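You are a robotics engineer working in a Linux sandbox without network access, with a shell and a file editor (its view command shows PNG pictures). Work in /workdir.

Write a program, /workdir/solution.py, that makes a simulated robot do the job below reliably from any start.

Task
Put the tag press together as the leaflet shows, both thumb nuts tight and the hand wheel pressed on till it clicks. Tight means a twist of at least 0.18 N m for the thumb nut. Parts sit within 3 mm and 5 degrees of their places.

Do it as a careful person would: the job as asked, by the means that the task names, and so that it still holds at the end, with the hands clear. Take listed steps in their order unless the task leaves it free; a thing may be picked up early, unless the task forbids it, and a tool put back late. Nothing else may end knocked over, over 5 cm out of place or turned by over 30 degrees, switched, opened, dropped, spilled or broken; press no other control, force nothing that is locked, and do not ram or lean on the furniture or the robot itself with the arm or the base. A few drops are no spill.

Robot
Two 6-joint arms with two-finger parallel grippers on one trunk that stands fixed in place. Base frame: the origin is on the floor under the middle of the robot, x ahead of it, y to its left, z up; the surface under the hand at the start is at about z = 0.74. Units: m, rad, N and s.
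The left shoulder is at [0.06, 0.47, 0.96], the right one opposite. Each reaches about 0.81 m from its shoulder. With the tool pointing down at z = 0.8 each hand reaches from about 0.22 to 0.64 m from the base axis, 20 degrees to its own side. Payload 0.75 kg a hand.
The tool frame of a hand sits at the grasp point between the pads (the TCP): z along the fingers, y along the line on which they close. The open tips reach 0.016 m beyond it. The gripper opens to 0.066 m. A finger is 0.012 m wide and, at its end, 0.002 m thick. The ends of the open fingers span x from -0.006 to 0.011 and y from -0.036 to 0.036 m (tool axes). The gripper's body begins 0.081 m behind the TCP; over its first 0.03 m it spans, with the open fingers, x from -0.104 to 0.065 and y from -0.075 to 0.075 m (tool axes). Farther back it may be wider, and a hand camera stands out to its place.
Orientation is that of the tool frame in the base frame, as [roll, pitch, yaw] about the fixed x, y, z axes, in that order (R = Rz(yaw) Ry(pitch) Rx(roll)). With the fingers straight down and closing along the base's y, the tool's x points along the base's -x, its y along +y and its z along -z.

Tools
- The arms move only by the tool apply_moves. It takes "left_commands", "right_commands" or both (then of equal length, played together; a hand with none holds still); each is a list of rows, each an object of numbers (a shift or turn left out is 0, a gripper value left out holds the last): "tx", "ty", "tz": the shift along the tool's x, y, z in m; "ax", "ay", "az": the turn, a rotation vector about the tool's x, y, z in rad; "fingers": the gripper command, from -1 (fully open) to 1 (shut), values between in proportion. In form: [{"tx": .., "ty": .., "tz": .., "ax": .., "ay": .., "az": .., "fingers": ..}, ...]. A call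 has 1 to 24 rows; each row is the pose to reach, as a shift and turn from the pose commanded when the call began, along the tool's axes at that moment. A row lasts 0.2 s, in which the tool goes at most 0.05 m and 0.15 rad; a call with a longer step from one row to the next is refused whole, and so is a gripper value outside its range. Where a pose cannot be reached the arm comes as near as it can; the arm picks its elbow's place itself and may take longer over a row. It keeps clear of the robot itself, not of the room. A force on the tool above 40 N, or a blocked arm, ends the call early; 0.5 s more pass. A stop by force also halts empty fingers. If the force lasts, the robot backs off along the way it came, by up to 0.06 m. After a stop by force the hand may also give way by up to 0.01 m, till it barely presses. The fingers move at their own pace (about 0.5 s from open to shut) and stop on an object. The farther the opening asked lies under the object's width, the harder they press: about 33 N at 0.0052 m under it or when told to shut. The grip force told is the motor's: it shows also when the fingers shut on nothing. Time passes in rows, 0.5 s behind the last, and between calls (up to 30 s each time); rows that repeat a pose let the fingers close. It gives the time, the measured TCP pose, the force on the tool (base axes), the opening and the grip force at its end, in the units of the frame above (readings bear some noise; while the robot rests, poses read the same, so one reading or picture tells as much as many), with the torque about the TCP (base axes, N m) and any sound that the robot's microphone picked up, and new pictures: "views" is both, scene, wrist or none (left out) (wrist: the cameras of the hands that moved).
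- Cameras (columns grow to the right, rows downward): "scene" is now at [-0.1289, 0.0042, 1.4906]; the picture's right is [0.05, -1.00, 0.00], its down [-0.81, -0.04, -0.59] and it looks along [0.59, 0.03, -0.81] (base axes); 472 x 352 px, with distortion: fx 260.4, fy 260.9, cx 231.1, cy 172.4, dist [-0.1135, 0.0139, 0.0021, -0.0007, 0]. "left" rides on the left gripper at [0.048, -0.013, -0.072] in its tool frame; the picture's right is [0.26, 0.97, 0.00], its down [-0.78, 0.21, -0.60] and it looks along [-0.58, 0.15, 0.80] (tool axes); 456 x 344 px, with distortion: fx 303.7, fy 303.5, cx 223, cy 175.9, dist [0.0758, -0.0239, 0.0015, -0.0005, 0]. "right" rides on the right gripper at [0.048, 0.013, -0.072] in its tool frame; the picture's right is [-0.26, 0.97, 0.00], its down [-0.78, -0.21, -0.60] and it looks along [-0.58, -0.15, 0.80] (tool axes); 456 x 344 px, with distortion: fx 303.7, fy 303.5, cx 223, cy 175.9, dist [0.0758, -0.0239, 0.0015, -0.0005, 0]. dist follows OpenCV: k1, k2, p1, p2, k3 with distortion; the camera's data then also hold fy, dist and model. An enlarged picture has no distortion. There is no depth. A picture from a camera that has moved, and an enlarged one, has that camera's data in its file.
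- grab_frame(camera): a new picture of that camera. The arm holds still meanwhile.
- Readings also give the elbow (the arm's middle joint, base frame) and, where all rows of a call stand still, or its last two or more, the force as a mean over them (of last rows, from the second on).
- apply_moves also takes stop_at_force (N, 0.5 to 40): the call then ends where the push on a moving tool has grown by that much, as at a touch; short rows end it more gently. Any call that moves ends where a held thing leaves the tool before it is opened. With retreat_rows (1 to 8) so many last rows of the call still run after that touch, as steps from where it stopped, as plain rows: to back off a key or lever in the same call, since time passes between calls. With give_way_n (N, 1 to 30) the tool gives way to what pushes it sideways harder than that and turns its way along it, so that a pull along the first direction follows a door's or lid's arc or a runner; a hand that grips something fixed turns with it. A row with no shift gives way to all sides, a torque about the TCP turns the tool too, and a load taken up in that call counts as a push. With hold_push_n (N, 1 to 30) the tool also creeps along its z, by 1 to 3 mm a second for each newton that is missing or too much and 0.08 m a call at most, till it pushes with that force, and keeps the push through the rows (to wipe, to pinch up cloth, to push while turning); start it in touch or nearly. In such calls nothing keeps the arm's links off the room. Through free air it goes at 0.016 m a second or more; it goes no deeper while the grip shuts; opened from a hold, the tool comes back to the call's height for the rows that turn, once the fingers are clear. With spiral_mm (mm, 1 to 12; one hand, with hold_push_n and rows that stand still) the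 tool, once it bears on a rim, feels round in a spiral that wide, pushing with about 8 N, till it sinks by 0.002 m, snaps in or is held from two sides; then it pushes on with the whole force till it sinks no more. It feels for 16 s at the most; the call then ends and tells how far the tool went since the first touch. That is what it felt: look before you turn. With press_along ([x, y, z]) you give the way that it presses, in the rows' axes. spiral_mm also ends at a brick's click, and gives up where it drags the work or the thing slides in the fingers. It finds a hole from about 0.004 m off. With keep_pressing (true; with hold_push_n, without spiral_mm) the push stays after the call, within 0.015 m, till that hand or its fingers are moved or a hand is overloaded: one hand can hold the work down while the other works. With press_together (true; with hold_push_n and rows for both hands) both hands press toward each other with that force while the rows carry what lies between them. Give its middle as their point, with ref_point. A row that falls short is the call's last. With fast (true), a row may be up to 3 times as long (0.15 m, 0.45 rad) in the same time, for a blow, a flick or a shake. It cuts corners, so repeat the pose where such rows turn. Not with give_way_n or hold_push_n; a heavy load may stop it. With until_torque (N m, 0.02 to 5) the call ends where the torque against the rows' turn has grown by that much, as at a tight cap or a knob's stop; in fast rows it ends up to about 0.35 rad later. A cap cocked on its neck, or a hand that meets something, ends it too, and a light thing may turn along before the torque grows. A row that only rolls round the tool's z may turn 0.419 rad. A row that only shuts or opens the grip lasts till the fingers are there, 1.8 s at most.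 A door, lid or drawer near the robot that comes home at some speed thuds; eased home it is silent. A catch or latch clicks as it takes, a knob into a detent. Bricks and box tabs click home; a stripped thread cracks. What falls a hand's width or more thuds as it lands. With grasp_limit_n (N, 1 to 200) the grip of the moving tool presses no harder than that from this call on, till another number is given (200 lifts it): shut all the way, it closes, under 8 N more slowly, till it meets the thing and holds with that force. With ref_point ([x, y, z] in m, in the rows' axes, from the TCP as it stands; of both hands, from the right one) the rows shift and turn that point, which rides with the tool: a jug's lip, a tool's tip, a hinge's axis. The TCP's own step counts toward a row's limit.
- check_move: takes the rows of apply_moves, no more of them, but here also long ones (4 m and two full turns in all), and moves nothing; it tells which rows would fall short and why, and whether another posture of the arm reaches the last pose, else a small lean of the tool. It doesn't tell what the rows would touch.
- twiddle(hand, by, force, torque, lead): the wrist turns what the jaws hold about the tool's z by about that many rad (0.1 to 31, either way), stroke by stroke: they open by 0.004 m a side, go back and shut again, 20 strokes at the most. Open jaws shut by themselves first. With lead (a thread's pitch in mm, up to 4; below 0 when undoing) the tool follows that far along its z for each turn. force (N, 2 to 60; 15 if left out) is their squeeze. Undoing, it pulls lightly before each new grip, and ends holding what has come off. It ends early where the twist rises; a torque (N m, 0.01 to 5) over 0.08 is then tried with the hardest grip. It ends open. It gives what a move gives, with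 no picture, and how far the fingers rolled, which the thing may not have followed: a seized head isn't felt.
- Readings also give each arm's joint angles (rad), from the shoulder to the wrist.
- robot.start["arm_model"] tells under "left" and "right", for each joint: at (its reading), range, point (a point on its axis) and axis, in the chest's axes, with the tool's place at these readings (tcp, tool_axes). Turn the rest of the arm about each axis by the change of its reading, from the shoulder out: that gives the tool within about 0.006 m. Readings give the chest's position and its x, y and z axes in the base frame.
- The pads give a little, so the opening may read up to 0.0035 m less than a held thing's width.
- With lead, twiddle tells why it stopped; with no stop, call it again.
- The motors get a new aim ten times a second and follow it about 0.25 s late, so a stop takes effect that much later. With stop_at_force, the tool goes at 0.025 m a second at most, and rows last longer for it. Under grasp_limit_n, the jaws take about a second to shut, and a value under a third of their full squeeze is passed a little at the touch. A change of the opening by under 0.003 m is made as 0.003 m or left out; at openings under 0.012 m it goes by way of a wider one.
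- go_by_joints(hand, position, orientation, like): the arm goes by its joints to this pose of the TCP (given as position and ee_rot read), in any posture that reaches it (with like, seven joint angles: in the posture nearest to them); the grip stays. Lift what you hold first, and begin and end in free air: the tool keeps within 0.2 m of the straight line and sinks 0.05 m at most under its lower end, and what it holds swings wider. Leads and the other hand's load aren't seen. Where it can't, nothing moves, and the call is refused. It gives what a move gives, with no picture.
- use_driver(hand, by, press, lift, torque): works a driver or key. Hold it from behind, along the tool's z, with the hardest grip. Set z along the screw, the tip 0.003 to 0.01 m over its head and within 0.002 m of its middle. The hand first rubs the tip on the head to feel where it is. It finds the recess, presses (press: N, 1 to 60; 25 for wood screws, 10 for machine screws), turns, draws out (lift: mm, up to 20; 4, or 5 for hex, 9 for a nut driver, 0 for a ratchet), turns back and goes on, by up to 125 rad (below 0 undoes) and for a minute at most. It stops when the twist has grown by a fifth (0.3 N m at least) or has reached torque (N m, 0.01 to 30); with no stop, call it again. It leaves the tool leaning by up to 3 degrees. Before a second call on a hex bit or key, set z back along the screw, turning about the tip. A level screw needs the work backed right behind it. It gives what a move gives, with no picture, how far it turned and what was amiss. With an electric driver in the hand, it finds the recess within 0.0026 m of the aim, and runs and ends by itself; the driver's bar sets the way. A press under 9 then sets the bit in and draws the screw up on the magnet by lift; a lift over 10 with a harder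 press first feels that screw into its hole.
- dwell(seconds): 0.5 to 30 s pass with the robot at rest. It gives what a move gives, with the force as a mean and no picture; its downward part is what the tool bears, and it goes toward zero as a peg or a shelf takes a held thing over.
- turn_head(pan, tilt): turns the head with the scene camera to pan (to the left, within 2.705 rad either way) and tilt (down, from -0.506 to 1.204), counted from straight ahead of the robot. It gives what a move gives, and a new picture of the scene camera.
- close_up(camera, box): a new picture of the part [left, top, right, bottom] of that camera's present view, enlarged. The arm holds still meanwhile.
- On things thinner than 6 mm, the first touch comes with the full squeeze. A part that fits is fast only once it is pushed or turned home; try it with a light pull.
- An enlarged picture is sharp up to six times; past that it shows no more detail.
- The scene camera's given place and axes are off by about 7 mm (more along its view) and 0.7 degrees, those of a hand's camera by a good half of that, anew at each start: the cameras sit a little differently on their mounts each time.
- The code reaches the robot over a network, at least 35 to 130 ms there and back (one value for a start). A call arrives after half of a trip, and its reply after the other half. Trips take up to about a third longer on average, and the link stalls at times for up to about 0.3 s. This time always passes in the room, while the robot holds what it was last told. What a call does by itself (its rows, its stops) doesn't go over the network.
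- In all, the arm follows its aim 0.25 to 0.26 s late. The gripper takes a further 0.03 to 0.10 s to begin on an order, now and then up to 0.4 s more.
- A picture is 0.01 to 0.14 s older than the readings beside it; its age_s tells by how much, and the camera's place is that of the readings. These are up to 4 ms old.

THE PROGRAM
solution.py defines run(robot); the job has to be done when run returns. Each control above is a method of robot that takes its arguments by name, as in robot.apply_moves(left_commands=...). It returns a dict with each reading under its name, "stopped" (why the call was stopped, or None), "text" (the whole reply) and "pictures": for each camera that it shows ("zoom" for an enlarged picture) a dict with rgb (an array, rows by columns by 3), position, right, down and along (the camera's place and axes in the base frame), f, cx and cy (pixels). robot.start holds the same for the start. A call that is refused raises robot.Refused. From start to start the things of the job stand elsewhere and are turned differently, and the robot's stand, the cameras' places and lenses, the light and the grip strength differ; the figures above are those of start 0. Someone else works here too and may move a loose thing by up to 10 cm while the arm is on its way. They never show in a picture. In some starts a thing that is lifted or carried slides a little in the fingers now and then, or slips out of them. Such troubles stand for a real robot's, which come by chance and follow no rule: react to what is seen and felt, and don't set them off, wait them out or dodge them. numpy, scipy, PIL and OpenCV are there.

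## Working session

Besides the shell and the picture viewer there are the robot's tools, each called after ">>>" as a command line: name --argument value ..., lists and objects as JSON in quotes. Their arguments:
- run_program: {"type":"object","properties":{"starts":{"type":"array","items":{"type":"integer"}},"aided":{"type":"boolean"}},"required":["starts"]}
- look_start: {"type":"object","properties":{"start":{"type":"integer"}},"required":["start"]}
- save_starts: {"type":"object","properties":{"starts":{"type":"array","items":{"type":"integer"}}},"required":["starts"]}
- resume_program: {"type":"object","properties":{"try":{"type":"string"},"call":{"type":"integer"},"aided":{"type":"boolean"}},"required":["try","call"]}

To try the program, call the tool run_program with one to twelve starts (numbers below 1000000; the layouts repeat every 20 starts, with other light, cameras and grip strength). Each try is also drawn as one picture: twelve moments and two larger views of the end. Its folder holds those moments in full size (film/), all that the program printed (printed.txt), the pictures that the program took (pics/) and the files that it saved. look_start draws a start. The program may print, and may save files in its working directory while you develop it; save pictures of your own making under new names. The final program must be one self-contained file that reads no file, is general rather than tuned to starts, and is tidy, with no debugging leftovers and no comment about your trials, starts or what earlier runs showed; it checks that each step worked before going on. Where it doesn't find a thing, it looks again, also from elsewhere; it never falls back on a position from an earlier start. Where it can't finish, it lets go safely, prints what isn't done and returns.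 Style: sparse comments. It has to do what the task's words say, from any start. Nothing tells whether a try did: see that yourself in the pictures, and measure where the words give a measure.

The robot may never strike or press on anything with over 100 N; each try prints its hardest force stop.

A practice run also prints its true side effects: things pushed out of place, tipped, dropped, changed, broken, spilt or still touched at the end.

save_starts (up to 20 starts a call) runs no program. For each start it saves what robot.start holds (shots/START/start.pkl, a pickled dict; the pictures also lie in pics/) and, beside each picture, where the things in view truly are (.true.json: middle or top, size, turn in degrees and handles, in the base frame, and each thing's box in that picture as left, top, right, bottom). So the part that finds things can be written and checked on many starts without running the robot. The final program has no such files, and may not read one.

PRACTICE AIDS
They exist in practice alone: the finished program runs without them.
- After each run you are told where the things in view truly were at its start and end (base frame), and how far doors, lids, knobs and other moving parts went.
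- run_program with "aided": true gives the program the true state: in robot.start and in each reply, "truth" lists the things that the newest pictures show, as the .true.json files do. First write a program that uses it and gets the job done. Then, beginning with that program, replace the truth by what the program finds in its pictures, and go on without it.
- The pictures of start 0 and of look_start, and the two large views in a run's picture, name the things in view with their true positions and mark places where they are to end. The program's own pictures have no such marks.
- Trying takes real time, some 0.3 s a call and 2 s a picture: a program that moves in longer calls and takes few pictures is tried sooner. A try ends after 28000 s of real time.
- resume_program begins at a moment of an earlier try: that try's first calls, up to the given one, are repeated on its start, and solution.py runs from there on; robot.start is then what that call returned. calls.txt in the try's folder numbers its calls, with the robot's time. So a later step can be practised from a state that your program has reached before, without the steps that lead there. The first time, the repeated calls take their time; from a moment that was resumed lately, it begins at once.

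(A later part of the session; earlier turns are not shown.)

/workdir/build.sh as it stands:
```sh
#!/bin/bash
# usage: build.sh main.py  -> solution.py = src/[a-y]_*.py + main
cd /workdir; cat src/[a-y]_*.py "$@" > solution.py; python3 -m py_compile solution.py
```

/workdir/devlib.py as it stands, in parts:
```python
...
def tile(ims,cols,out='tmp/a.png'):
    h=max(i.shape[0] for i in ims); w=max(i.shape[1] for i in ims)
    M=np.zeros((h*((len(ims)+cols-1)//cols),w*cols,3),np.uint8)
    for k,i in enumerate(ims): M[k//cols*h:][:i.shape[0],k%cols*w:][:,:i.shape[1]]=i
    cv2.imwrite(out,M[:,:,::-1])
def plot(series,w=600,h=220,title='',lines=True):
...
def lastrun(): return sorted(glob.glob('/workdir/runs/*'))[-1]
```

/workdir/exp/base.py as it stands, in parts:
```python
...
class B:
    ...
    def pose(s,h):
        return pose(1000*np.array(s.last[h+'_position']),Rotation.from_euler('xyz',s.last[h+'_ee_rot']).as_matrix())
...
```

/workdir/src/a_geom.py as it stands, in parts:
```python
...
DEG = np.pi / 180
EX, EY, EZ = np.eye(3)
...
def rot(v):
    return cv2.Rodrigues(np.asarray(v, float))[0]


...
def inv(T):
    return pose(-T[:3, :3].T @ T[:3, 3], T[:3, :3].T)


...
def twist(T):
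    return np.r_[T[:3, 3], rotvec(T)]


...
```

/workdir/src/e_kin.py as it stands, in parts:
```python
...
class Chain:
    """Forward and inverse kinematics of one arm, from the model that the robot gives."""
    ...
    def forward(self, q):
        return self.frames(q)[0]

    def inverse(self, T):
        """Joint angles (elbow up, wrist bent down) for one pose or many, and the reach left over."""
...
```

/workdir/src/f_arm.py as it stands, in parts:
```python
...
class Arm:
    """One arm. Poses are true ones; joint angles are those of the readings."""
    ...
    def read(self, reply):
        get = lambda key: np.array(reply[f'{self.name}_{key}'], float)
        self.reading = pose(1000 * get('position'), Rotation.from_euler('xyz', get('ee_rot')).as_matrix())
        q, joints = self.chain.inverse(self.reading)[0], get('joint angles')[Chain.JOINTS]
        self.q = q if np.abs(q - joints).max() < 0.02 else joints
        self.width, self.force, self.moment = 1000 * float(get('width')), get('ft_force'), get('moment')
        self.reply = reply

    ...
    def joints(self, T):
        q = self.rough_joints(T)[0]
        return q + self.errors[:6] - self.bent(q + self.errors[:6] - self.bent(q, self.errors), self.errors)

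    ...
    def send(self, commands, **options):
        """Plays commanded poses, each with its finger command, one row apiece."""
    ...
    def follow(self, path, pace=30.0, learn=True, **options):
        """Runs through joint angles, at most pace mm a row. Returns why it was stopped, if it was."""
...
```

View /workdir/tmp/a.png

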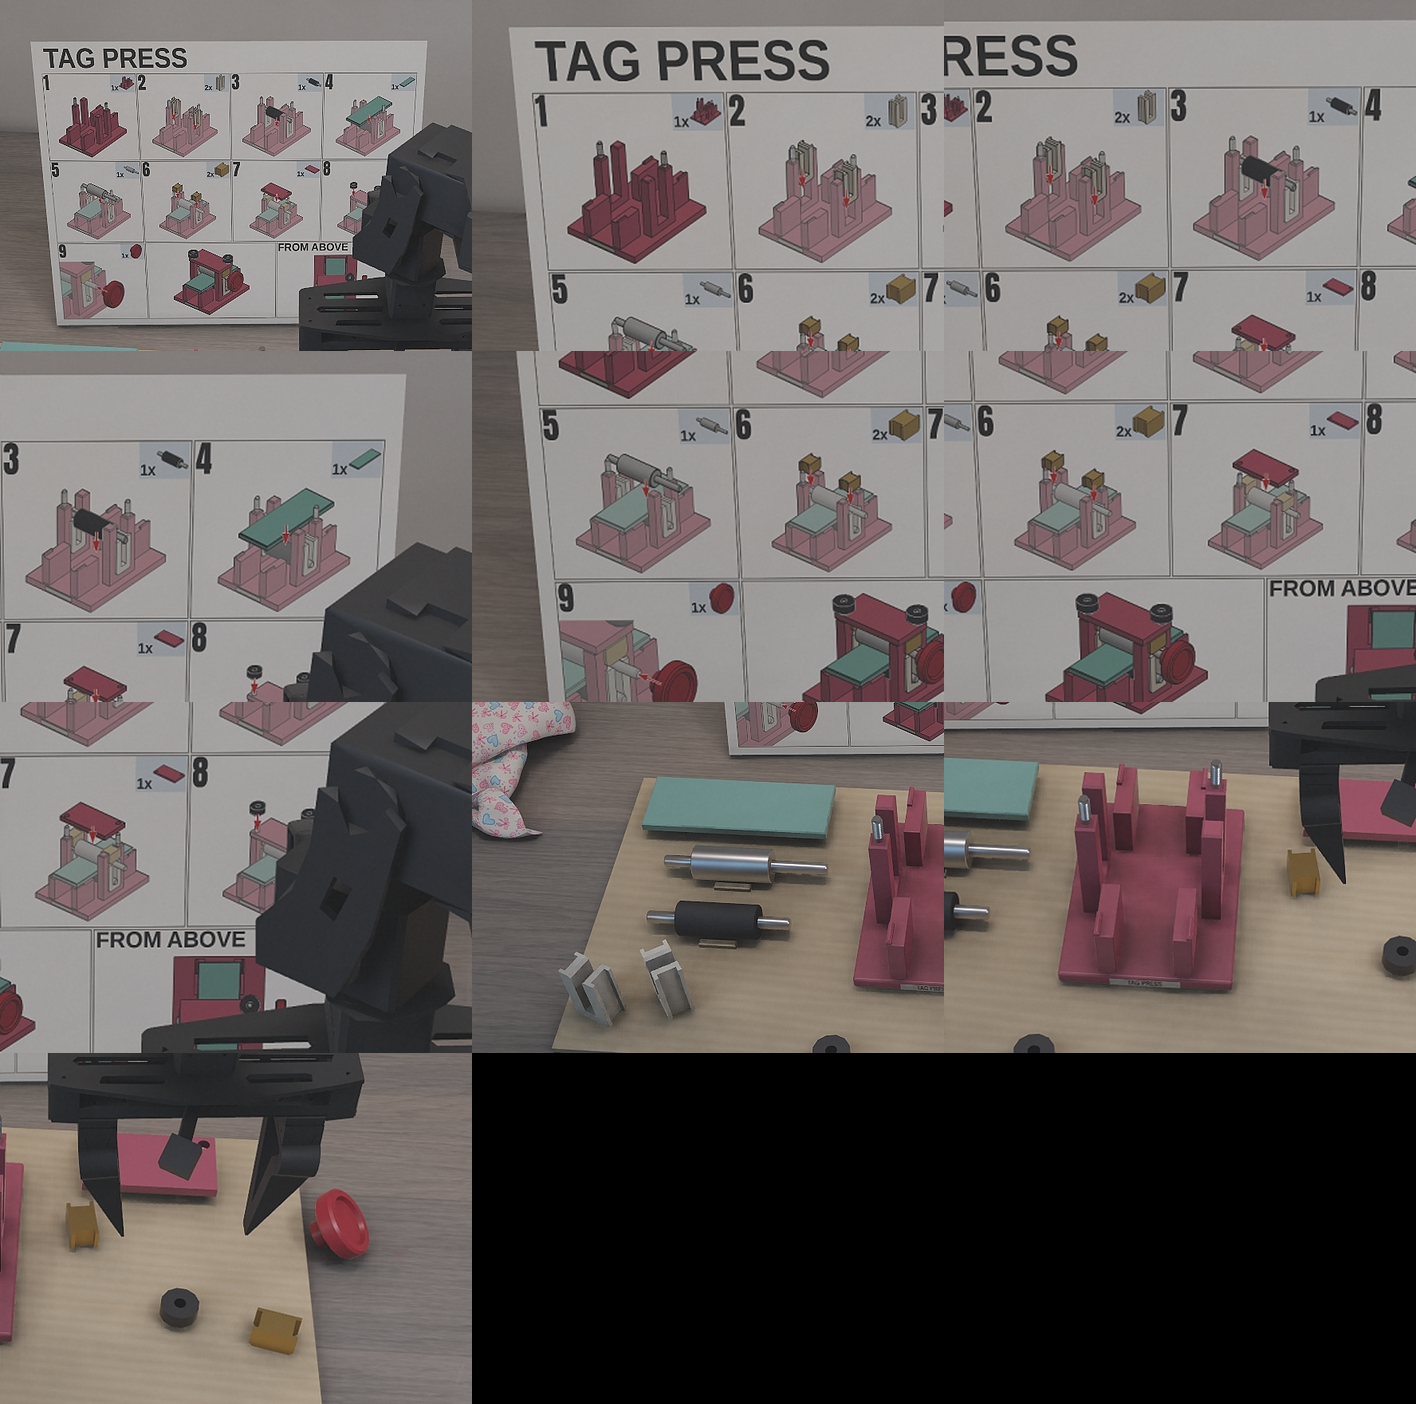

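```bash
cd /workdir && cat a4.py; cat > a5.py <<'E'
from devlib import *
out=pickle.load(open('runs/007_start1/log.pkl','rb'))
ims=[]
for j in range(6):
    S=[[],[]]
    for n,(k,i,q0,q,q1,qc,e,st) in enumerate(out):
        if 0<i<6: S[0].append(((qc-q0)[j]/DEG,(q1-q0)[j]/DEG))
        if i>=6: S[1].append(((qc-q0)[j]/DEG,(q1-q0)[j]/DEG))
    ims.append(plot([(*np.array(s).T,1) for s in S],title=f'j{j}: moved vs asked',h=300))
tile(ims,2)
for n,(k,i,q0,q,q1,qc,e,st) in enumerate(out[45:72]):
    print(k,i,'want',(q-q0)/DEG,'ask',(qc-q0)/DEG,'got',(q1-q0)/DEG)
E
python3 a5.py
```

```text
from devlib import *
O=pickle.load(open(lastrun()+'/log.pkl','rb'))
for i in sorted({o[1] for o in O}):
    E=np.array([o[6] for o in O if o[1]==i]); J=np.array([o[4]-o[3] for o in O if o[1]==i])/DEG
    print(i,len(E),'pos rms',np.sqrt((E[:,:3]**2).mean(0)),'max',abs(E[:,:3]).max(0),'rot',np.sqrt((E[:,3:]**2).mean(0))/DEG,'joint rms',np.sqrt((J**2).mean(0)))
ims=[]
for j in range(6):
    X=np.array([(o[3]-o[2])[j] for o in O if o[1]>0])/DEG; Y=np.array([(o[4]-o[2])[j] for o in O if o[1]>0])/DEG; m=abs(X)<1
    ims.append(plot([(X[m],Y[m],0),([-.5,.5],[-.5,.5])],h=300,title=f'j{j} moved vs wanted'))
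tile(ims,3)
5 0 want [  1.56  11.25 -25.79   5.23  14.4   -7.26] ask [  1.9   11.49 -26.18   5.45  14.38  -7.7 ] got [  1.76  11.23 -25.69   5.13  14.51  -6.98]
5 1 want [-0.2   0.02 -0.1   0.1  -0.11 -0.28] ask [-0.43 -0.21 -0.52  0.36 -0.4  -0.83] got [-0.03  0.11 -0.58  0.37 -0.28 -0.82]
5 2 want [-0.17 -0.09  0.49 -0.27  0.17  0.54] ask [-0.47 -1.23  1.14 -0.36  0.1   0.67] got [-0.14  0.07  0.57 -0.16  0.32  0.22]
5 3 want [-0.03 -0.16 -0.08 -0.11 -0.15  0.32] ask [-0.18 -1.3  -0.51 -0.25 -0.44  0.57] got [ 0.02 -0.08 -0.52 -0.08  0.01  0.17]
5 4 want [-0.05 -0.07  0.44 -0.03 -0.16  0.14] ask [-0.29 -1.24  1.05 -0.05 -0.45  0.46] got [-0.04  0.03  0.32 -0.11 -0.13  0.11]
5 5 want [-0.01 -0.1   0.12  0.08 -0.04  0.03] ask [-0.09 -1.27  0.78  0.34 -0.3   0.19] got [-0.01 -0.02  0.21  0.09 -0.03  0.36]
5 6 want [-0.    0.4   0.66 -0.25 -1.17  0.11] ask [-0.03  0.64  1.32 -0.38 -1.47  0.43] got [ 0.01  0.54  0.49 -0.35 -1.01  0.31]
5 7 want [-0.01  0.36  0.87 -0.15 -1.3   0.25] ask [-0.1   0.55  1.6  -0.24 -1.66  0.57] got [ 0.01  0.48  0.66 -0.2  -1.12  0.31]
5 8 want [-0.02  0.42  0.86 -0.21 -1.31  0.4 ] ask [-0.15  0.56  1.67 -0.3  -1.74  0.69] got [ 0.02  0.48  0.74 -0.28 -1.16  0.49]
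6 0 want [-5.2  -6.76 11.45 -1.56 -8.73 -3.85] ask [-5.5  -7.93 12.31 -1.62 -9.23 -4.18] got [-5.38 -6.33 11.23 -1.31 -8.51 -3.91]
6 1 want [ 0.19 -0.43  0.23 -0.24 -0.22  0.06] ask [ 0.45 -1.78  1.18 -0.41 -0.81  0.3 ] got [ 0.11 -0.38  0.5  -0.19 -0.25 -0.09]
6 2 want [ 0.07 -0.05 -0.27 -0.05  0.03  0.15] ask [ 0.37 -1.34 -0.7  -0.2  -0.21  0.41] got [-0.   -0.11 -0.61  0.04 -0.14  0.15]
6 3 want [ 0.08  0.05  0.33 -0.09  0.17 -0.  ] ask [ 0.37  0.08  1.18 -0.28  0.05 -0.04] got [ 0.13 -0.01  0.67 -0.29  0.21 -0.02]
6 4 want [-0.05  0.06 -0.34  0.2  -0.04  0.02] ask [-0.26  0.15 -0.63  0.46 -0.52  0.1 ] got [ 0.11  0.04 -0.62  0.31  0.15  0.25]
6 5 want [-0.16  0.02  0.28 -0.11 -0.18 -0.23] ask [-0.39 -0.37  0.98 -0.3  -0.76 -0.54] got [-0.12  0.04  0.25  0.12 -0.1  -0.58]
6 6 want [-0.04  0.62  0.59 -0.64 -1.21  0.94] ask [-0.2   0.73  1.31 -0.83 -1.82  1.19] got [-0.01  0.52  0.72 -0.82 -1.62  1.13]
6 7 want [-0.03  0.76  0.38 -0.25 -0.7   0.4 ] ask [-0.15  0.91  1.05 -0.36 -1.14  0.58] got [-0.04  0.43  0.75 -0.16 -1.14  0.31]
6 8 want [ 0.01  1.02  0.11 -0.55 -0.65  0.71] ask [ 0.09  1.31  0.63 -0.7  -0.92  0.93] got [ 0.01  0.96  0.15 -0.66 -0.73  0.82]
7 0 want [ 2.79 -7.91  6.85 -0.73 -3.86 -4.72] ask [ 3.09 -9.28  7.37 -0.84 -4.1  -4.89] got [ 3.02 -8.17  6.75 -0.99 -3.52 -3.91]
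7 1 want [-0.23  0.26  0.1   0.26 -0.34 -0.8 ] ask [-0.48  0.57  0.66  0.48 -0.71 -1.29] got [-0.19  0.35 -0.01  0.58 -0.26 -1.08]
7 2 want [-0.03 -0.09  0.11 -0.32 -0.08  0.28] ask [-0.19 -1.35  0.66 -0.32 -0.49  0.46] got [ 0.02 -0.01  0.06 -0.16 -0.13  0.15]
7 3 want [-0.05 -0.08  0.04 -0.16  0.05  0.13] ask [-0.28 -1.34  0.49 -0.23 -0.11  0.36] got [-0.14 -0.17 -0.02  0.17  0.13 -0.1 ]
7 4 want [ 0.09  0.09  0.06 -0.34 -0.08  0.23] ask [ 0.29  0.37  0.62 -0.4  -0.49  0.46] got [ 0.01 -0.03  0.27 -0.31 -0.26  0.21]
7 5 want [ 0.07  0.13 -0.21 -0.03  0.18  0.02] ask [ 0.28  0.4  -0.39 -0.06  0.05  0.04] got [ 0.04  0.07 -0.08 -0.35  0.2   0.46]
7 6 want [ 0.04  0.73  0.45 -0.29 -1.18  0.35] ask [ 0.15  1.    1.01 -0.37 -1.58  0.58] got [ 0.01  0.6   0.66 -0.66 -1.31  0.78]
7 7 want [ 0.03  0.83  0.33 -0.29 -1.01  0.38] ask [ 0.1   1.15  0.81 -0.22 -1.37  0.45] got [-0.    0.71  0.45 -0.73 -1.01  0.91]
7 8 want [ 0.03  0.85  0.38 -0.26 -1.14  0.33] ask [ 0.12  1.22  0.81 -0.02 -1.49  0.19] got [-0.03  0.86  0.39 -0.56 -1.07  0.72]
```

View /workdir/tmp/a.png

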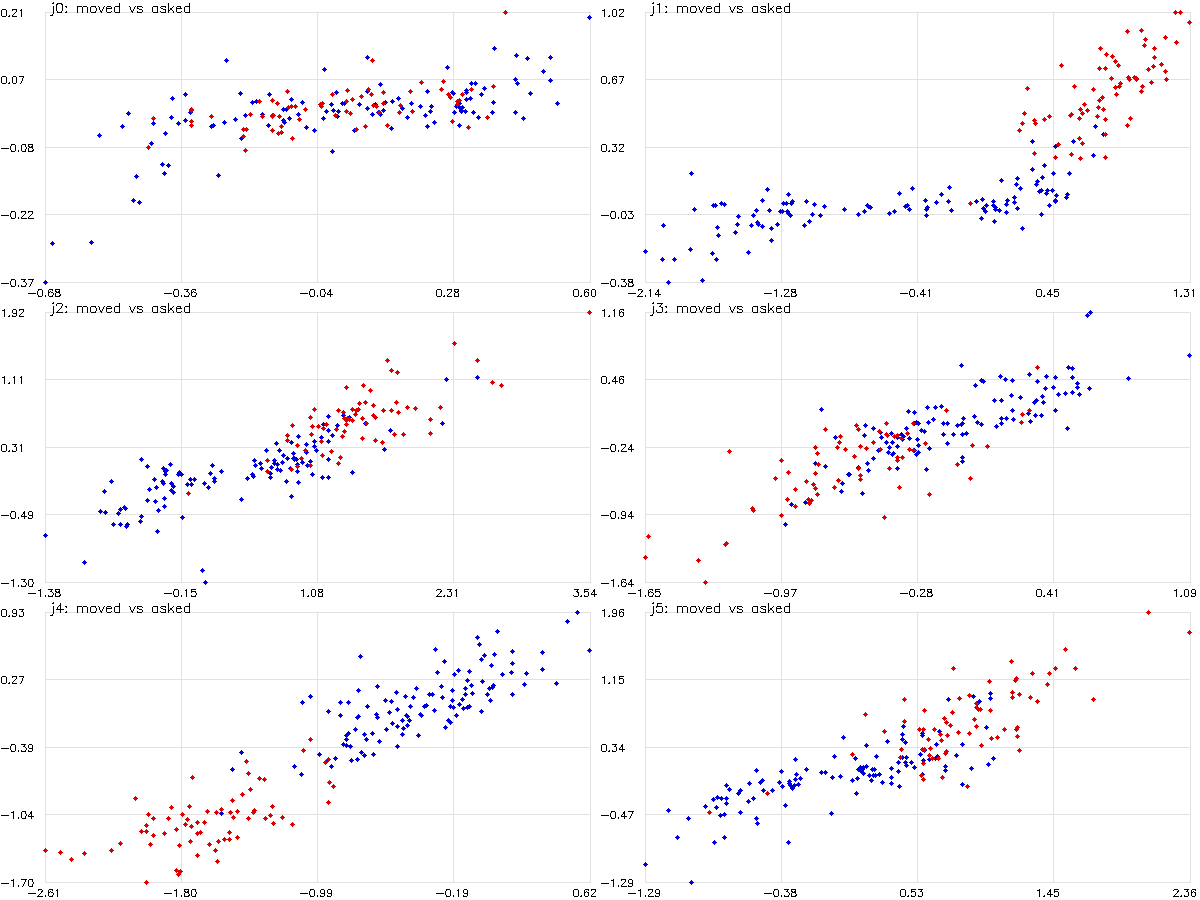

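```bash
cd /workdir && cat exp/base.py exp/e1.py a1.py; head -c 1500 runs/005_start1/calls.txt
```

```text
import pickle
DOWN=np.diag([-1.,1,-1])
class B:
    def __init__(s,robot):
        s.r=robot; s.last=robot.start; s.log=[]; s.pics=[]
        s.cmd={h:s.pose(h) for h in('left','right')}
        chest=pose(1000*np.array(s.last['chest position']))
        s.ch={h:Chain(robot.start['arm_model'][h],chest) for h in s.cmd}
    def pose(s,h):
        return pose(1000*np.array(s.last[h+'_position']),Rotation.from_euler('xyz',s.last[h+'_ee_rot']).as_matrix())
    def go(s,h,T,f=None,step=40,hold=0,tag='',**kw):
        x=twist(inv(s.cmd[h])@T)
        n=max(1,int(np.ceil(max(np.linalg.norm(x[:3])/step,np.linalg.norm(x[3:])/0.14))))
        rows=[]
        for k in list(range(1,n+1))+[n]*hold:
            row=dict(zip(['tx','ty','tz','ax','ay','az'],map(float,x*[.001,.001,.001,1,1,1]*k/n)))
            if f is not None: row['fingers']=f
            rows.append(row)
        s.last=s.r.apply_moves(**{h+'_commands':rows},**kw); s.cmd[h]=T
        s.log.append(dict(h=h,cmd=T,T=s.pose(h),tag=tag,r={k:v for k,v in s.last.items() if k!='pictures'}))
    def pic(s,cam,box=None,tag=''):
        r=s.r.grab_frame(camera=cam) if box is None else s.r.close_up(camera=cam,box=box)
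        s.pics.append(dict(cam=cam,box=box,r=r,tag=tag,last={k:v for k,v in s.last.items() if k!='pictures'}))

import pickle
DOWN=np.diag([-1.,1,-1])
class B:
    def __init__(s,robot):
        s.r=robot; s.last=robot.start; s.log=[]; s.pics=[]
        s.cmd={h:s.pose(h) for h in('left','right')}
        chest=pose(1000*np.array(s.last['chest position']))
        s.ch={h:Chain(robot.start['arm_model'][h],chest) for h in s.cmd}
    def pose(s,h):
        return pose(1000*np.array(s.last[h+'_position']),Rotation.from_euler('xyz',s.last[h+'_ee_rot']).as_matrix())
    def go(s,h,T,f=None,step=40,hold=0,tag='',**kw):
        x=twist(inv(s.cmd[h])@T)
        n=max(1,int(np.ceil(max(np.linalg.norm(x[:3])/step,np.linalg.norm(x[3:])/0.14))))
        rows=[]
        for k in list(range(1,n+1))+[n]*hold:
            row=dict(zip(['tx','ty','tz','ax','ay','az'],map(float,x*[.001,.001,.001,1,1,1]*k/n)))
            if f is not None: row['fingers']=f
            rows.append(row)
        s.last=s.r.apply_moves(**{h+'_commands':rows},**kw); s.cmd[h]=T
        s.log.append(dict(h=h,cmd=T,T=s.pose(h),tag=tag,r={k:v for k,v in s.last.items() if k!='pictures'}))
    def pic(s,cam,box=None,tag=''):
        r=s.r.grab_frame(camera=cam) if box is None else s.r.close_up(camera=cam,box=box)
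        s.pics.append(dict(cam=cam,box=box,r=r,tag=tag,last={k:v for k,v in s.last.items() if k!='pictures'}))
def run(robot):
    b=B(robot); rng=np.random.default_rng(0)
    D=lambda p,yaw=0,pitch=0:pose(p,rot(EZ*yaw*DEG)@rot(EY*pitch*DEG)@DOWN)
    b.go('left',D((300,300,980)))
    for h,c in (('right',(380,-150,930)),):
        T0=D(c); ch=b.ch[h]; q0=ch.inverse(T0)
        b.go(h,T0)
        for j in range(6):
            for a in [2,4,6,6.2,6.4,6.6,6,5.5,5,4.5,4,3.5,3,2,0]:
                q=q0.copy(); q[j]+=a*DEG*(-1 if j in(1,2) else 1)
                b.go(h,ch.forward(q),tag=f'j{j}')
        for k in range(3): b.go(h,T0,hold=4,tag='hold')
        for k in range(40):
            b.go(h,D(np.array(c)+rng.uniform(-1,1,3)*[70,100,30],rng.uniform(0,90),rng.uniform(-30,0)),tag='rand')
    for h,p in (('right',(330,-330,800)),('left',(230,380,820))):
        b.go(h,D((p[0],p[1],950))); 
    for f in (-1,-0.5,0,0.5,1):
        b.go('left',b.cmd['left'],f=f,hold=2); b.go('right',b.cmd['right'],f=f,hold=2)
        b.pic('left',tag='own'); b.pic('right',tag='own')
    b.go('left',D((330,150,960),-90,-35),f=-1)
    for yaw in (0,45,90,135):
        b.go('right',D((330,-70,920),yaw),f=-0.2)
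        b.pic('left',tag='side'); b.pic('scene',[180,90,300,180],tag='side')
    pickle.dump((b.log,b.pics,{k:v for k,v in robot.start.items()}),open('log.pkl','wb'))
from devlib import *
log,pics,st=pickle.load(open('runs/005_start1/log.pkl','rb'))
h='right'; ch=Chain(st['arm_model'][h],pose(1000*np.array(st['chest position'])))
E=[l for l in log if l['h']==h and l['tag']]
qc=np.array([ch.inverse(l['cmd']) for l in E]); q=np.array([ch.inverse(l['T']) for l in E])
tau=np.array([ch.jacobian(a).T@np.r_[np.array(l['r'][h+'_ft_force'])/1000,l['r'][h+'_moment']] for a,l in zip(q,E)])
ims=[];n=np.arange(len(E))
for j in range(6):
    m=np.array([l['tag']==f'j{j}' for l in E])
    ims+=[plot([(qc[m,j]/DEG,(q-qc)[m,j]/DEG)],w=450,title=f'j{j} q-qc vs qc'),plot([(n,(q-qc)[:,j]/DEG),(n,np.sign(np.diff(qc[:,j],prepend=0).round(3))*0.1,0)],w=900),plot([((q-qc)[:,j]/DEG,tau[:,j])],w=450,lines=False,title='tau vs q-qc')]
cv2.imwrite('tmp/a.png',np.vstack([np.hstack(ims[3*j:3*j+3]) for j in range(6)])[:,:,::-1])
1 1.4 s apply_moves
2 3.1 s apply_moves
3 3.9 s apply_moves
4 4.7 s apply_moves
5 5.5 s apply_moves
6 6.3 s apply_moves
7 7.1 s apply_moves
8 7.9 s apply_moves
9 8.7 s apply_moves
10 9.5 s apply_moves
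11 10.3 s apply_moves
12 11.2 s apply_moves
13 12.1 s apply_moves
14 12.8 s apply_moves
15 13.6 s apply_moves
16 14.4 s apply_moves
17 15.2 s apply_moves
18 16.1 s apply_moves
19 16.9 s apply_moves
20 17.7 s apply_moves
21 18.5 s apply_moves
22 19.2 s apply_moves
23 20.1 s apply_moves
24 20.8 s apply_moves
25 21.7 s apply_moves
26 22.5 s apply_moves
27 23.3 s apply_moves
28 24.1 s apply_moves
29 24.9 s apply_moves
30 25.7 s apply_moves
31 26.5 s apply_moves
32 27.3 s apply_moves
33 28.1 s apply_moves
34 29.0 s apply_moves
35 29.8 s apply_moves
36 30.6 s apply_moves
37 31.5 s apply_moves
38 32.3 s apply_moves
39 33.1 s apply_moves
40 33.9 s apply_moves
41 34.7 s apply_moves
42 35.5 s apply_moves
43 36.3 s apply_moves
44 37.1 s apply_moves
45 37.9 s apply_moves
46 38.7 s apply_moves
47 39.5 s apply_moves
48 40.3 s apply_moves
49 41.1 s apply_moves
50 42.0 s apply_moves
51 42.7 s apply_moves
52 43.5 s apply_moves
53 44.3 s apply_moves
54 45.1 s apply_moves
55 45.9 s apply_moves
56 46.7 s apply_moves
57 47.5 s apply_moves
58 48.4 s apply_moves
59 49.1 s apply_moves
60 49.9 s apply_moves
61 50.8 s apply_moves
62 51.5 s apply_moves
63 52.4 s apply_moves
64 53.1 s apply_moves
65 53.9 s apply_moves
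66 54.7 s apply_moves
67 55.5 s apply_moves
68 56.3 s apply_moves
69 57.1 s apply_moves
7
```

```bash
cd /workdir && cat > a6.py <<'E'
from devlib import *
np.set_printoptions(precision=3)
log,pics,st=pickle.load(open('runs/005_start1/log.pkl','rb'))
h='right'; ch=Chain(st['arm_model'][h],pose(1000*np.array(st['chest position'])))
E=[l for l in log if l['h']==h and l['tag']]
qc=np.array([ch.inverse(l['cmd'])[0] for l in E]); q=np.array([ch.inverse(l['T'])[0] for l in E])
J=np.array([np.array(l['r'][h+'_joint angles'])[Chain.JOINTS] for l in E])
print(E[0]['r']['right_position'],E[0]['r']['right_ee_rot'],E[0]['r']['right_joint angles'])
print('ik-joints mean',(q-J).mean(0)/DEG,'std',(q-J).std(0)/DEG)
D=np.array([twist(inv(ch.forward(j))@l['T']) for j,l in zip(J,E)])
print(D.mean(0),D.std(0))
for n in list(range(0,15))+list(range(75,93)): print(E[n]['tag'],(qc[n]-qc[0])/DEG,(J[n]-qc[n])/DEG)
print(E[0]['r']['text'])
E
python3 a6.py
```

```text
[0.3714, -0.1381, 0.9338] [3.131, 0.007, -3.114] [0.815, 0.374, 0.0, 1.482, 0.003, 1.274, 0.785]
ik-joints mean [-0.004 -0.017  0.006 -0.     0.007 -0.009] std [0.038 0.042 0.056 0.054 0.055 0.062]
[ 0.017 -0.043 -0.112 -0.    -0.    -0.   ] [0.285 0.257 0.302 0.001 0.001 0.001]
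j0 [0. 0. 0. 0. 0. 0.] [-0.285 -0.121 -0.478  0.139 -0.108  0.048]
j0 [ 2. -0. -0. -0.  0. -0.] [-0.165 -0.121 -0.478  0.139 -0.108  0.048]
j0 [ 4. -0. -0. -0.  0. -0.] [-0.16  -0.121 -0.478  0.139 -0.108  0.048]
j0 [ 4.2 -0.  -0.  -0.   0.  -0. ] [-0.36  -0.121 -0.364  0.139  0.007  0.048]
j0 [ 4.4 -0.  -0.  -0.   0.  -0. ] [-0.388 -0.121 -0.364  0.139  0.007  0.048]
j0 [ 4.6 -0.   0.  -0.   0.  -0. ] [-0.474 -0.064 -0.364  0.139  0.178  0.048]
j0 [ 4. -0. -0. -0.  0. -0.] [ 0.241 -0.064 -0.364  0.139  0.293  0.048]
j0 [ 3.5 -0.  -0.  -0.   0.  -0. ] [ 0.397 -0.064  0.037  0.139 -0.28   0.048]
j0 [ 3. -0. -0. -0.  0. -0.] [ 0.324 -0.064  0.037  0.082  0.007  0.048]
j0 [ 2.5 -0.  -0.  -0.   0.  -0. ] [ 0.309 -0.064  0.037  0.082 -0.223 -0.009]
j0 [ 2. -0. -0. -0.  0. -0.] [ 0.293 -0.064  0.037  0.082  0.121 -0.009]
j0 [ 1.5 -0.  -0.  -0.   0.  -0. ] [ 0.335 -0.064  0.037  0.082 -0.108 -0.009]
j0 [ 1. -0. -0. -0.  0. -0.] [ 0.319 -0.064  0.095  0.082 -0.108 -0.009]
j0 [0. 0. 0. 0. 0. 0.] [ 0.345 -0.064  0.095  0.082 -0.223 -0.009]
j0 [-2.  0. -0. -0. -0.  0.] [ 0.11  -0.064  0.095  0.253 -0.108 -0.009]
j5 [-2.  0. -0.  0.  0.  2.] [-0.004  0.05  -0.077  0.082  0.006 -0.348]
j5 [-2.     0.    -0.001  0.     0.     4.   ] [-0.005  0.05   0.038  0.082 -0.108 -0.514]
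j5 [-1.999  0.001 -0.001  0.     0.     6.001] [-0.005  0.05   0.038  0.082 -0.223 -0.509]
j5 [-1.999  0.001 -0.001  0.     0.     6.201] [-0.005  0.05   0.038  0.253 -0.223 -0.652]
j5 [-1.999  0.001 -0.001  0.     0.     6.401] [-0.005  0.05   0.038  0.082 -0.108 -0.05 ]
j5 [-1.999  0.001 -0.001  0.     0.     6.601] [-0.005  0.05   0.038  0.082 -0.108 -0.25 ]
j5 [-1.999  0.001 -0.001  0.     0.     6.001] [-0.005  0.05   0.038  0.082 -0.108  0.293]
j5 [-1.999  0.    -0.001  0.     0.     5.501] [-0.005  0.05   0.038  0.082 -0.108  0.678]
j5 [-1.999  0.    -0.001  0.     0.     5.001] [-0.005  0.05   0.038  0.082 -0.223  0.491]
j5 [-2.     0.    -0.001  0.     0.     4.5  ] [-0.005  0.05   0.038  0.082 -0.223  0.361]
j5 [-2.     0.    -0.001  0.     0.     4.   ] [-0.005  0.05   0.038  0.253  0.006 -0.113]
j5 [-2.   0.  -0.   0.   0.   3.5] [-0.005  0.05   0.038  0.253 -0.108  0.043]
j5 [-2.  0. -0.  0.  0.  3.] [-0.005  0.05   0.038  0.253 -0.108  0.371]
j5 [-2.  0. -0.  0.  0.  2.] [-0.062  0.05   0.038  0.253 -0.108 -0.004]
j5 [-2.  0. -0. -0. -0.  0.] [-0.062  0.051  0.037  0.253 -0.108  0.048]
hold [-2.003 -0.001  0.001 -0.    -0.    -0.003] [-0.058  0.051  0.036  0.253 -0.108  0.052]
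hold [-2.003 -0.001  0.001 -0.    -0.    -0.003] [-0.058  0.051  0.036  0.253 -0.108  0.052]
hold [-2.003 -0.001  0.001 -0.    -0.    -0.003] [-0.058  0.051  0.036  0.253 -0.108  0.052]
t: 3.9
left_position: [0.3003, 0.2981, 0.9796]
left_ee_rot: [-3.141, -0.005, 3.142]
left_ft_force: [5.3, -4.3, 0.7]
left_moment: [0.09, 0.01, 0.1]
left_width: 0.0661
left_grip_force: 0.0
left_joint angles: [0.62, -0.166, 0.0, 2.03, 0.003, 1.283, 0.616]
left_elbow: [0.0671, 0.4649, 1.266]
right_position: [0.3714, -0.1381, 0.9338]
right_ee_rot: [3.131, 0.007, -3.114]
right_ft_force: [1.8, 1.6, 2.9]
right_moment: [-0.06, 0.04, -0.05]
right_width: 0.0661
right_grip_force: 0.2
right_joint angles: [0.815, 0.374, 0.0, 1.482, 0.003, 1.274, 0.785]
right_elbow: [0.1728, -0.3499, 1.2181]
right joints allow a turn about the tool's z of: [2.269, -3.84]
chest position: [-0.0, 0.0001, 0.9599]
chest axes: [[1.0, 0.0, 0.0], [0.0, 1.0, 0.0], [0.0, 0.0, 1.0]]
head pan, tilt: [0.037, 0.895]
```

```bash
cd /workdir && cat > exp/e4.py <<'E'

import pickle
DOWN=np.diag([-1.,1,-1])
def run(robot):
    rng=np.random.default_rng(0); out=[]
    D=lambda p,yaw=0,pitch=0:pose(p,rot(EZ*yaw*DEG)@rot(EY*pitch*DEG)@DOWN)
    L,R=Arm(robot,'left'),Arm(robot,'right')
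    L.follow([L.joints(D((300,400,980)))])
    a=R
    T=D((430,-60,930),10,-25)
    r=robot.go_by_joints(hand='right',position=list(T[:3,3]/1000),orientation=list(Rotation.from_matrix(T[:3,:3]).as_euler('xyz')))
    a.read(r); a.command=T
    def log(tag): out.append((tag,a.q.copy(),a.chain.inverse(a.command)[0],a.reading,a.command,a.force,a.moment,a.reply['stopped']))
    for tag,size,n,hold,kw in (('tiny',0.01,1,0,{}),('small',0.2,1,0,{}),('one',1,1,0,{}),('slow',1,8,0,{}),('hold',1,1,6,{}),('five',5,1,0,{}),('fiveslow',5,10,0,{})):
        for k in range(16):
            d=np.array([0,0,size*(1 if k%8<4 else -1)]); C=a.command
            a.send([(pose(d*min(i+1,n)/n)@C,-1) for i in range(n+hold)],**kw); log(tag)
    # push the frame along +y with shut fingers
    tr={t['name']:t for t in robot.start['truth']}
    c=1000*np.array(tr['tag press frame']['centre'])
    P=lambda y,z:pose((c[0]+20,c[1]+y,746+z),rot(EX*55*DEG)@rot(-EZ*90*DEG)@DOWN)
    a.send([(a.command,1)]*3)
    a.follow([a.joints(P(-100,170))]); a.follow([a.joints(P(-80,75))]); 
    for i in range(3): a.follow([a.joints(P(-80,75))]); log('near')
    for k in range(14):
        a.send([(pose((0,5,0))@a.command,1)]*2); log('push')
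        if a.reply['stopped'] or a.force[1]<-25: break
    robot.grab_frame(camera='scene')
    a.follow([a.joints(P(-100,100))]);a.follow([a.joints(P(-100,200))])
    pickle.dump(out,open('log.pkl','wb'))
E
./build.sh exp/e4.py
```

```text
(no output)
```

>>> run_program --starts '[1]' --aided true

```text
start 1: the program ran to its end; ended at 192 s after 137 calls; force stops 0; side effects: none; picture: runs/008_start1/film.png
truly, at the start (base frame, m): forked bearing middle [0.366, 0.05, 0.772], turned 28.0 degrees; brass pressure block middle [0.474, -0.292, 0.755], turned 138.0 degrees; forked bearing middle [0.344, 0.156, 0.772], turned 52.0 degrees; brass pressure block middle [0.384, -0.317, 0.755], turned -168.0 degrees; black roller middle [0.415, 0.115, 0.76], turned 0.0 degrees; steel roller middle [0.475, 0.105, 0.76], turned 1.0 degrees; press bed plate middle [0.54, 0.122, 0.76], turned 0.0 degrees; press bridge middle [0.538, -0.22, 0.76], turned -90.0 degrees; thumb nut middle [0.317, -0.298, 0.754], turned 127.0 degrees; thumb nut middle [0.325, -0.232, 0.754], turned 172.0 degrees; hand wheel middle [0.317, -0.108, 0.76], turned -110.0 degrees; tag press frame middle [0.45, -0.06, 0.807], turned -90.0 degrees; tag press board middle [0.44, -0.06, 0.748], turned -90.0 degrees; tea towel middle [0.643, 0.377, 0.762], its own corners [[0.779, 0.391, 0.741], [0.659, 0.439, 0.741], [0.516, 0.293, 0.741], [0.623, 0.431, 0.77]], 20% lying open; tag press leaflet middle [0.702, -0.048, 0.873], turned -90.0 degrees
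truly, at the end (base frame, m): forked bearing middle [0.366, 0.05, 0.772], turned 28.0 degrees; brass pressure block middle [0.474, -0.292, 0.755], turned 138.0 degrees; forked bearing middle [0.344, 0.156, 0.772], turned 52.0 degrees; brass pressure block middle [0.384, -0.317, 0.755], turned -168.0 degrees; black roller middle [0.415, 0.115, 0.76], turned 0.0 degrees; steel roller middle [0.475, 0.105, 0.76], turned 1.0 degrees; press bed plate middle [0.54, 0.122, 0.76], turned 0.0 degrees; press bridge middle [0.538, -0.22, 0.76], turned -90.0 degrees; thumb nut middle [0.317, -0.298, 0.754], turned 127.0 degrees; thumb nut middle [0.325, -0.232, 0.754], turned 172.0 degrees; hand wheel middle [0.317, -0.108, 0.76], turned -110.0 degrees; tag press frame middle [0.45, -0.06, 0.807], turned -90.0 degrees; tag press board middle [0.44, -0.06, 0.748], turned -90.0 degrees; tag press leaflet middle [0.702, -0.048, 0.873], turned -90.0 degrees; tea towel middle [0.643, 0.377, 0.762], its own corners [[0.779, 0.391, 0.741], [0.659, 0.439, 0.741], [0.516, 0.293, 0.741], [0.623, 0.431, 0.77]], 20% lying open
```

```bash
cd /workdir && cat > a7.py <<'E'
from devlib import *
O=pickle.load(open(lastrun()+'/log.pkl','rb'))
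for tag in ('tiny','small','one','slow','hold','five','fiveslow'):
    E=[o for o in O if o[0]==tag]
    lag=np.array([o[1]-o[2] for o in E])/DEG; p=np.array([o[3][:3,3]-o[4][:3,3] for o in E])
    print(tag,'lag mean',lag.mean(0),'std',lag.std(0),'pos mean',p.mean(0),'std',p.std(0))
    if tag in('tiny','slow'): print(lag)
for o in O:
    if o[0] in('near','push'): print(o[0],o[3][:3,3],o[4][:3,3]-o[3][:3,3],(o[2]-o[1])/DEG,o[5],o[6],o[7])
E
python3 a7.py
```

```text
tiny lag mean [-0.22  0.58  0.38  0.28  0.   -0.12] std [0.03 0.04 0.08 0.04 0.07 0.05] pos mean [-0.34 -2.74 -8.15] std [0.32 0.14 0.63]
[[-0.28  0.54  0.23  0.33  0.08 -0.22]
 [-0.28  0.52  0.3   0.32  0.03 -0.19]
 [-0.27  0.52  0.34  0.31 -0.01 -0.17]
 [-0.23  0.56  0.33  0.29 -0.02 -0.11]
 [-0.22  0.56  0.36  0.28 -0.06 -0.09]
 [-0.24  0.59  0.32  0.34 -0.01 -0.14]
 [-0.2   0.63  0.29  0.24  0.08 -0.05]
 [-0.2   0.59  0.37  0.24  0.05 -0.04]
 [-0.2   0.6   0.39  0.23  0.02 -0.03]
 [-0.21  0.55  0.49  0.26 -0.07 -0.14]
 [-0.21  0.57  0.51  0.25 -0.1  -0.13]
 [-0.2   0.57  0.5   0.24 -0.09 -0.11]
 [-0.2   0.58  0.51  0.24 -0.11 -0.11]
 [-0.22  0.61  0.43  0.36 -0.01 -0.2 ]
 [-0.19  0.67  0.35  0.28  0.12 -0.13]
 [-0.18  0.65  0.4   0.27  0.09 -0.12]]
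small lag mean [-0.17  0.7   0.56  0.24 -0.09 -0.05] std [0.01 0.04 0.05 0.03 0.07 0.04] pos mean [ -1.02  -2.94 -10.24] std [0.11 0.06 0.45]
one lag mean [-0.13  0.84  0.7   0.22 -0.06  0.02] std [0.02 0.07 0.15 0.07 0.13 0.09] pos mean [ -1.69  -3.37 -12.42] std [0.23 0.67 1.34]
slow lag mean [-0.09  0.87  0.69  0.21 -0.11  0.03] std [0.02 0.06 0.15 0.08 0.11 0.12] pos mean [ -1.88  -2.94 -12.53] std [0.3  0.51 1.31]
[[-0.13  0.81  0.57  0.28 -0.13 -0.08]
 [-0.13  0.87  0.69  0.24 -0.29 -0.01]
 [-0.09  0.93  0.76  0.14 -0.15  0.12]
 [-0.12  0.95  0.9   0.18 -0.19  0.11]
 [-0.1   0.94  0.67  0.23  0.04  0.03]
 [-0.1   0.82  0.72  0.24 -0.26  0.01]
 [-0.07  0.83  0.53  0.19  0.01  0.01]
 [-0.1   0.74  0.5   0.3   0.02 -0.11]
 [-0.09  0.79  0.63  0.26 -0.15 -0.02]
 [-0.05  0.86  0.76  0.08 -0.29  0.11]
 [-0.08  0.92  0.85  0.16 -0.16  0.18]
 [-0.09  0.97  0.92  0.18 -0.15  0.15]
 [-0.06  0.88  0.87  0.09 -0.07  0.19]
 [-0.05  0.87  0.68  0.15  0.01  0.17]
 [-0.1   0.86  0.48  0.32  0.07 -0.14]
 [-0.1   0.79  0.46  0.36 -0.05 -0.19]]
hold lag mean [-0.08  0.86  0.8   0.21 -0.21  0.02] std [0.01 0.07 0.16 0.07 0.13 0.09] pos mean [ -2.09  -3.02 -13.11] std [0.26 0.51 1.28]
five lag mean [-0.06  1.24  0.77  0.17 -0.14  0.1 ] std [0.02 0.32 0.4  0.11 0.17 0.3 ] pos mean [ -2.17  -3.03 -16.57] std [0.68 1.23 4.76]
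fiveslow lag mean [-0.07  1.07  0.69  0.22 -0.1   0.06] std [0.02 0.34 0.39 0.1  0.15 0.31] pos mean [ -1.97  -2.76 -14.56] std [0.66 1.28 5.05]
near [ 468.5 -140.5  815.9] [ 8.78  3.85 22.38] [-0.03 -1.99 -0.87  0.18  0.19  0.15] [-1.6 -0.6 -5.5] [ 0.   -0.15 -0.04] None
near [ 469.6 -140.3  818.9] [ 7.4   3.35 20.15] [ 0.01 -1.86 -0.77 -0.12  0.14 -0.3 ] [ 1.6  0.6 -4.9] [ 0.05  0.17 -0.04] None
near [ 469.  -140.4  819.1] [ 4.    1.63 17.2 ] [-0.06 -1.93  0.18  0.51  0.09  0.48] [ 7.8  2.6 -5.9] [-0.11 -0.12 -0.01] None
push [ 468.3 -140.5  818.7] [ 4.7   6.73 17.6 ] [ 0.54 -1.69 -0.43  0.64 -0.34  0.3 ] [-0.2 -1.2 -3.2] [ 0.02 -0.03  0.2 ] None
push [ 467.6 -134.9  819.9] [ 5.4   6.13 16.4 ] [ 0.4  -1.41 -0.65  0.59 -0.17  0.28] [-3.2 -2.5 -1.8] [ 0.04 -0.04  0.2 ] None
push [ 468.9 -129.2  822.5] [ 4.1   5.43 13.8 ] [ 0.36 -1.16 -0.53  0.55 -0.1   0.23] [-5.4 -3.2  0.6] [ 0.06 -0.1   0.22] None
push [ 469.9 -124.8  825.2] [ 3.1   6.03 11.1 ] [ 0.45 -0.8  -0.53  0.76 -0.11  0.05] [-6.7 -3.9  2. ] [ 0.04 -0.01  0.16] None
push [ 473.6 -122.7  825.8] [-0.6   8.93 10.5 ] [ 0.9  -0.8  -0.46  0.56 -0.05  0.27] [-4.7 -4.5  3. ] [ 0.03 -0.07  0.16] None
push [ 474.8 -120.5  826.2] [-1.8  11.73 10.1 ] [ 1.21 -0.61 -0.65  0.73 -0.06  0.2 ] [-6.3 -6.4  2.9] [ 0.04 -0.09  0.17] None
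push [ 476.7 -117.7  826.2] [-3.7  13.93 10.1 ] [ 1.49 -0.55 -0.76  0.59  0.04  0.32] [-6.4 -7.1  3.3] [ 0.05 -0.05  0.18] None
push [ 478.5 -115.   826.1] [-5.5  16.23 10.2 ] [ 1.79 -0.52 -0.84  0.53  0.05  0.46] [-7.4 -7.9  3.7] [ 0.06 -0.04  0.19] None
push [ 480.1 -112.4  826.1] [-7.1  18.63 10.2 ] [ 2.08 -0.44 -1.01  0.41  0.1   0.56] [-6.7 -9.7  2.8] [ 0.06 -0.05  0.18] None
push [ 483.  -108.4  826. ] [-10.    19.63  10.3 ] [ 2.28 -0.62 -0.64  0.53  0.1   0.3 ] [-5.8 -8.1  3.4] [0.14 0.04 0.16] None
push [ 484.7 -104.6  826.7] [-11.7   20.83   9.6 ] [ 2.43 -0.5  -0.7   0.44  0.25  0.33] [-4.1 -8.5  3.5] [0.08 0.   0.19] None
push [485.  -97.  829.1] [-12.    18.23   7.2 ] [ 2.21 -0.43 -0.47  0.17  0.18  0.39] [-3.9 -7.5  4.8] [ 0.04 -0.04  0.11] None
push [485.9 -94.4 827.9] [-12.9   20.63   8.4 ] [ 2.46 -0.42 -0.71  0.12  0.24  0.49] [-5.6 -8.4  3.4] [0.13 0.05 0.2 ] None
push [487.4 -91.7 827.2] [-14.4   22.93   9.1 ] [ 2.73 -0.47 -0.6   0.61  0.11  0.21] [-4.6 -8.9  3.8] [0.08 0.02 0.18] None
```

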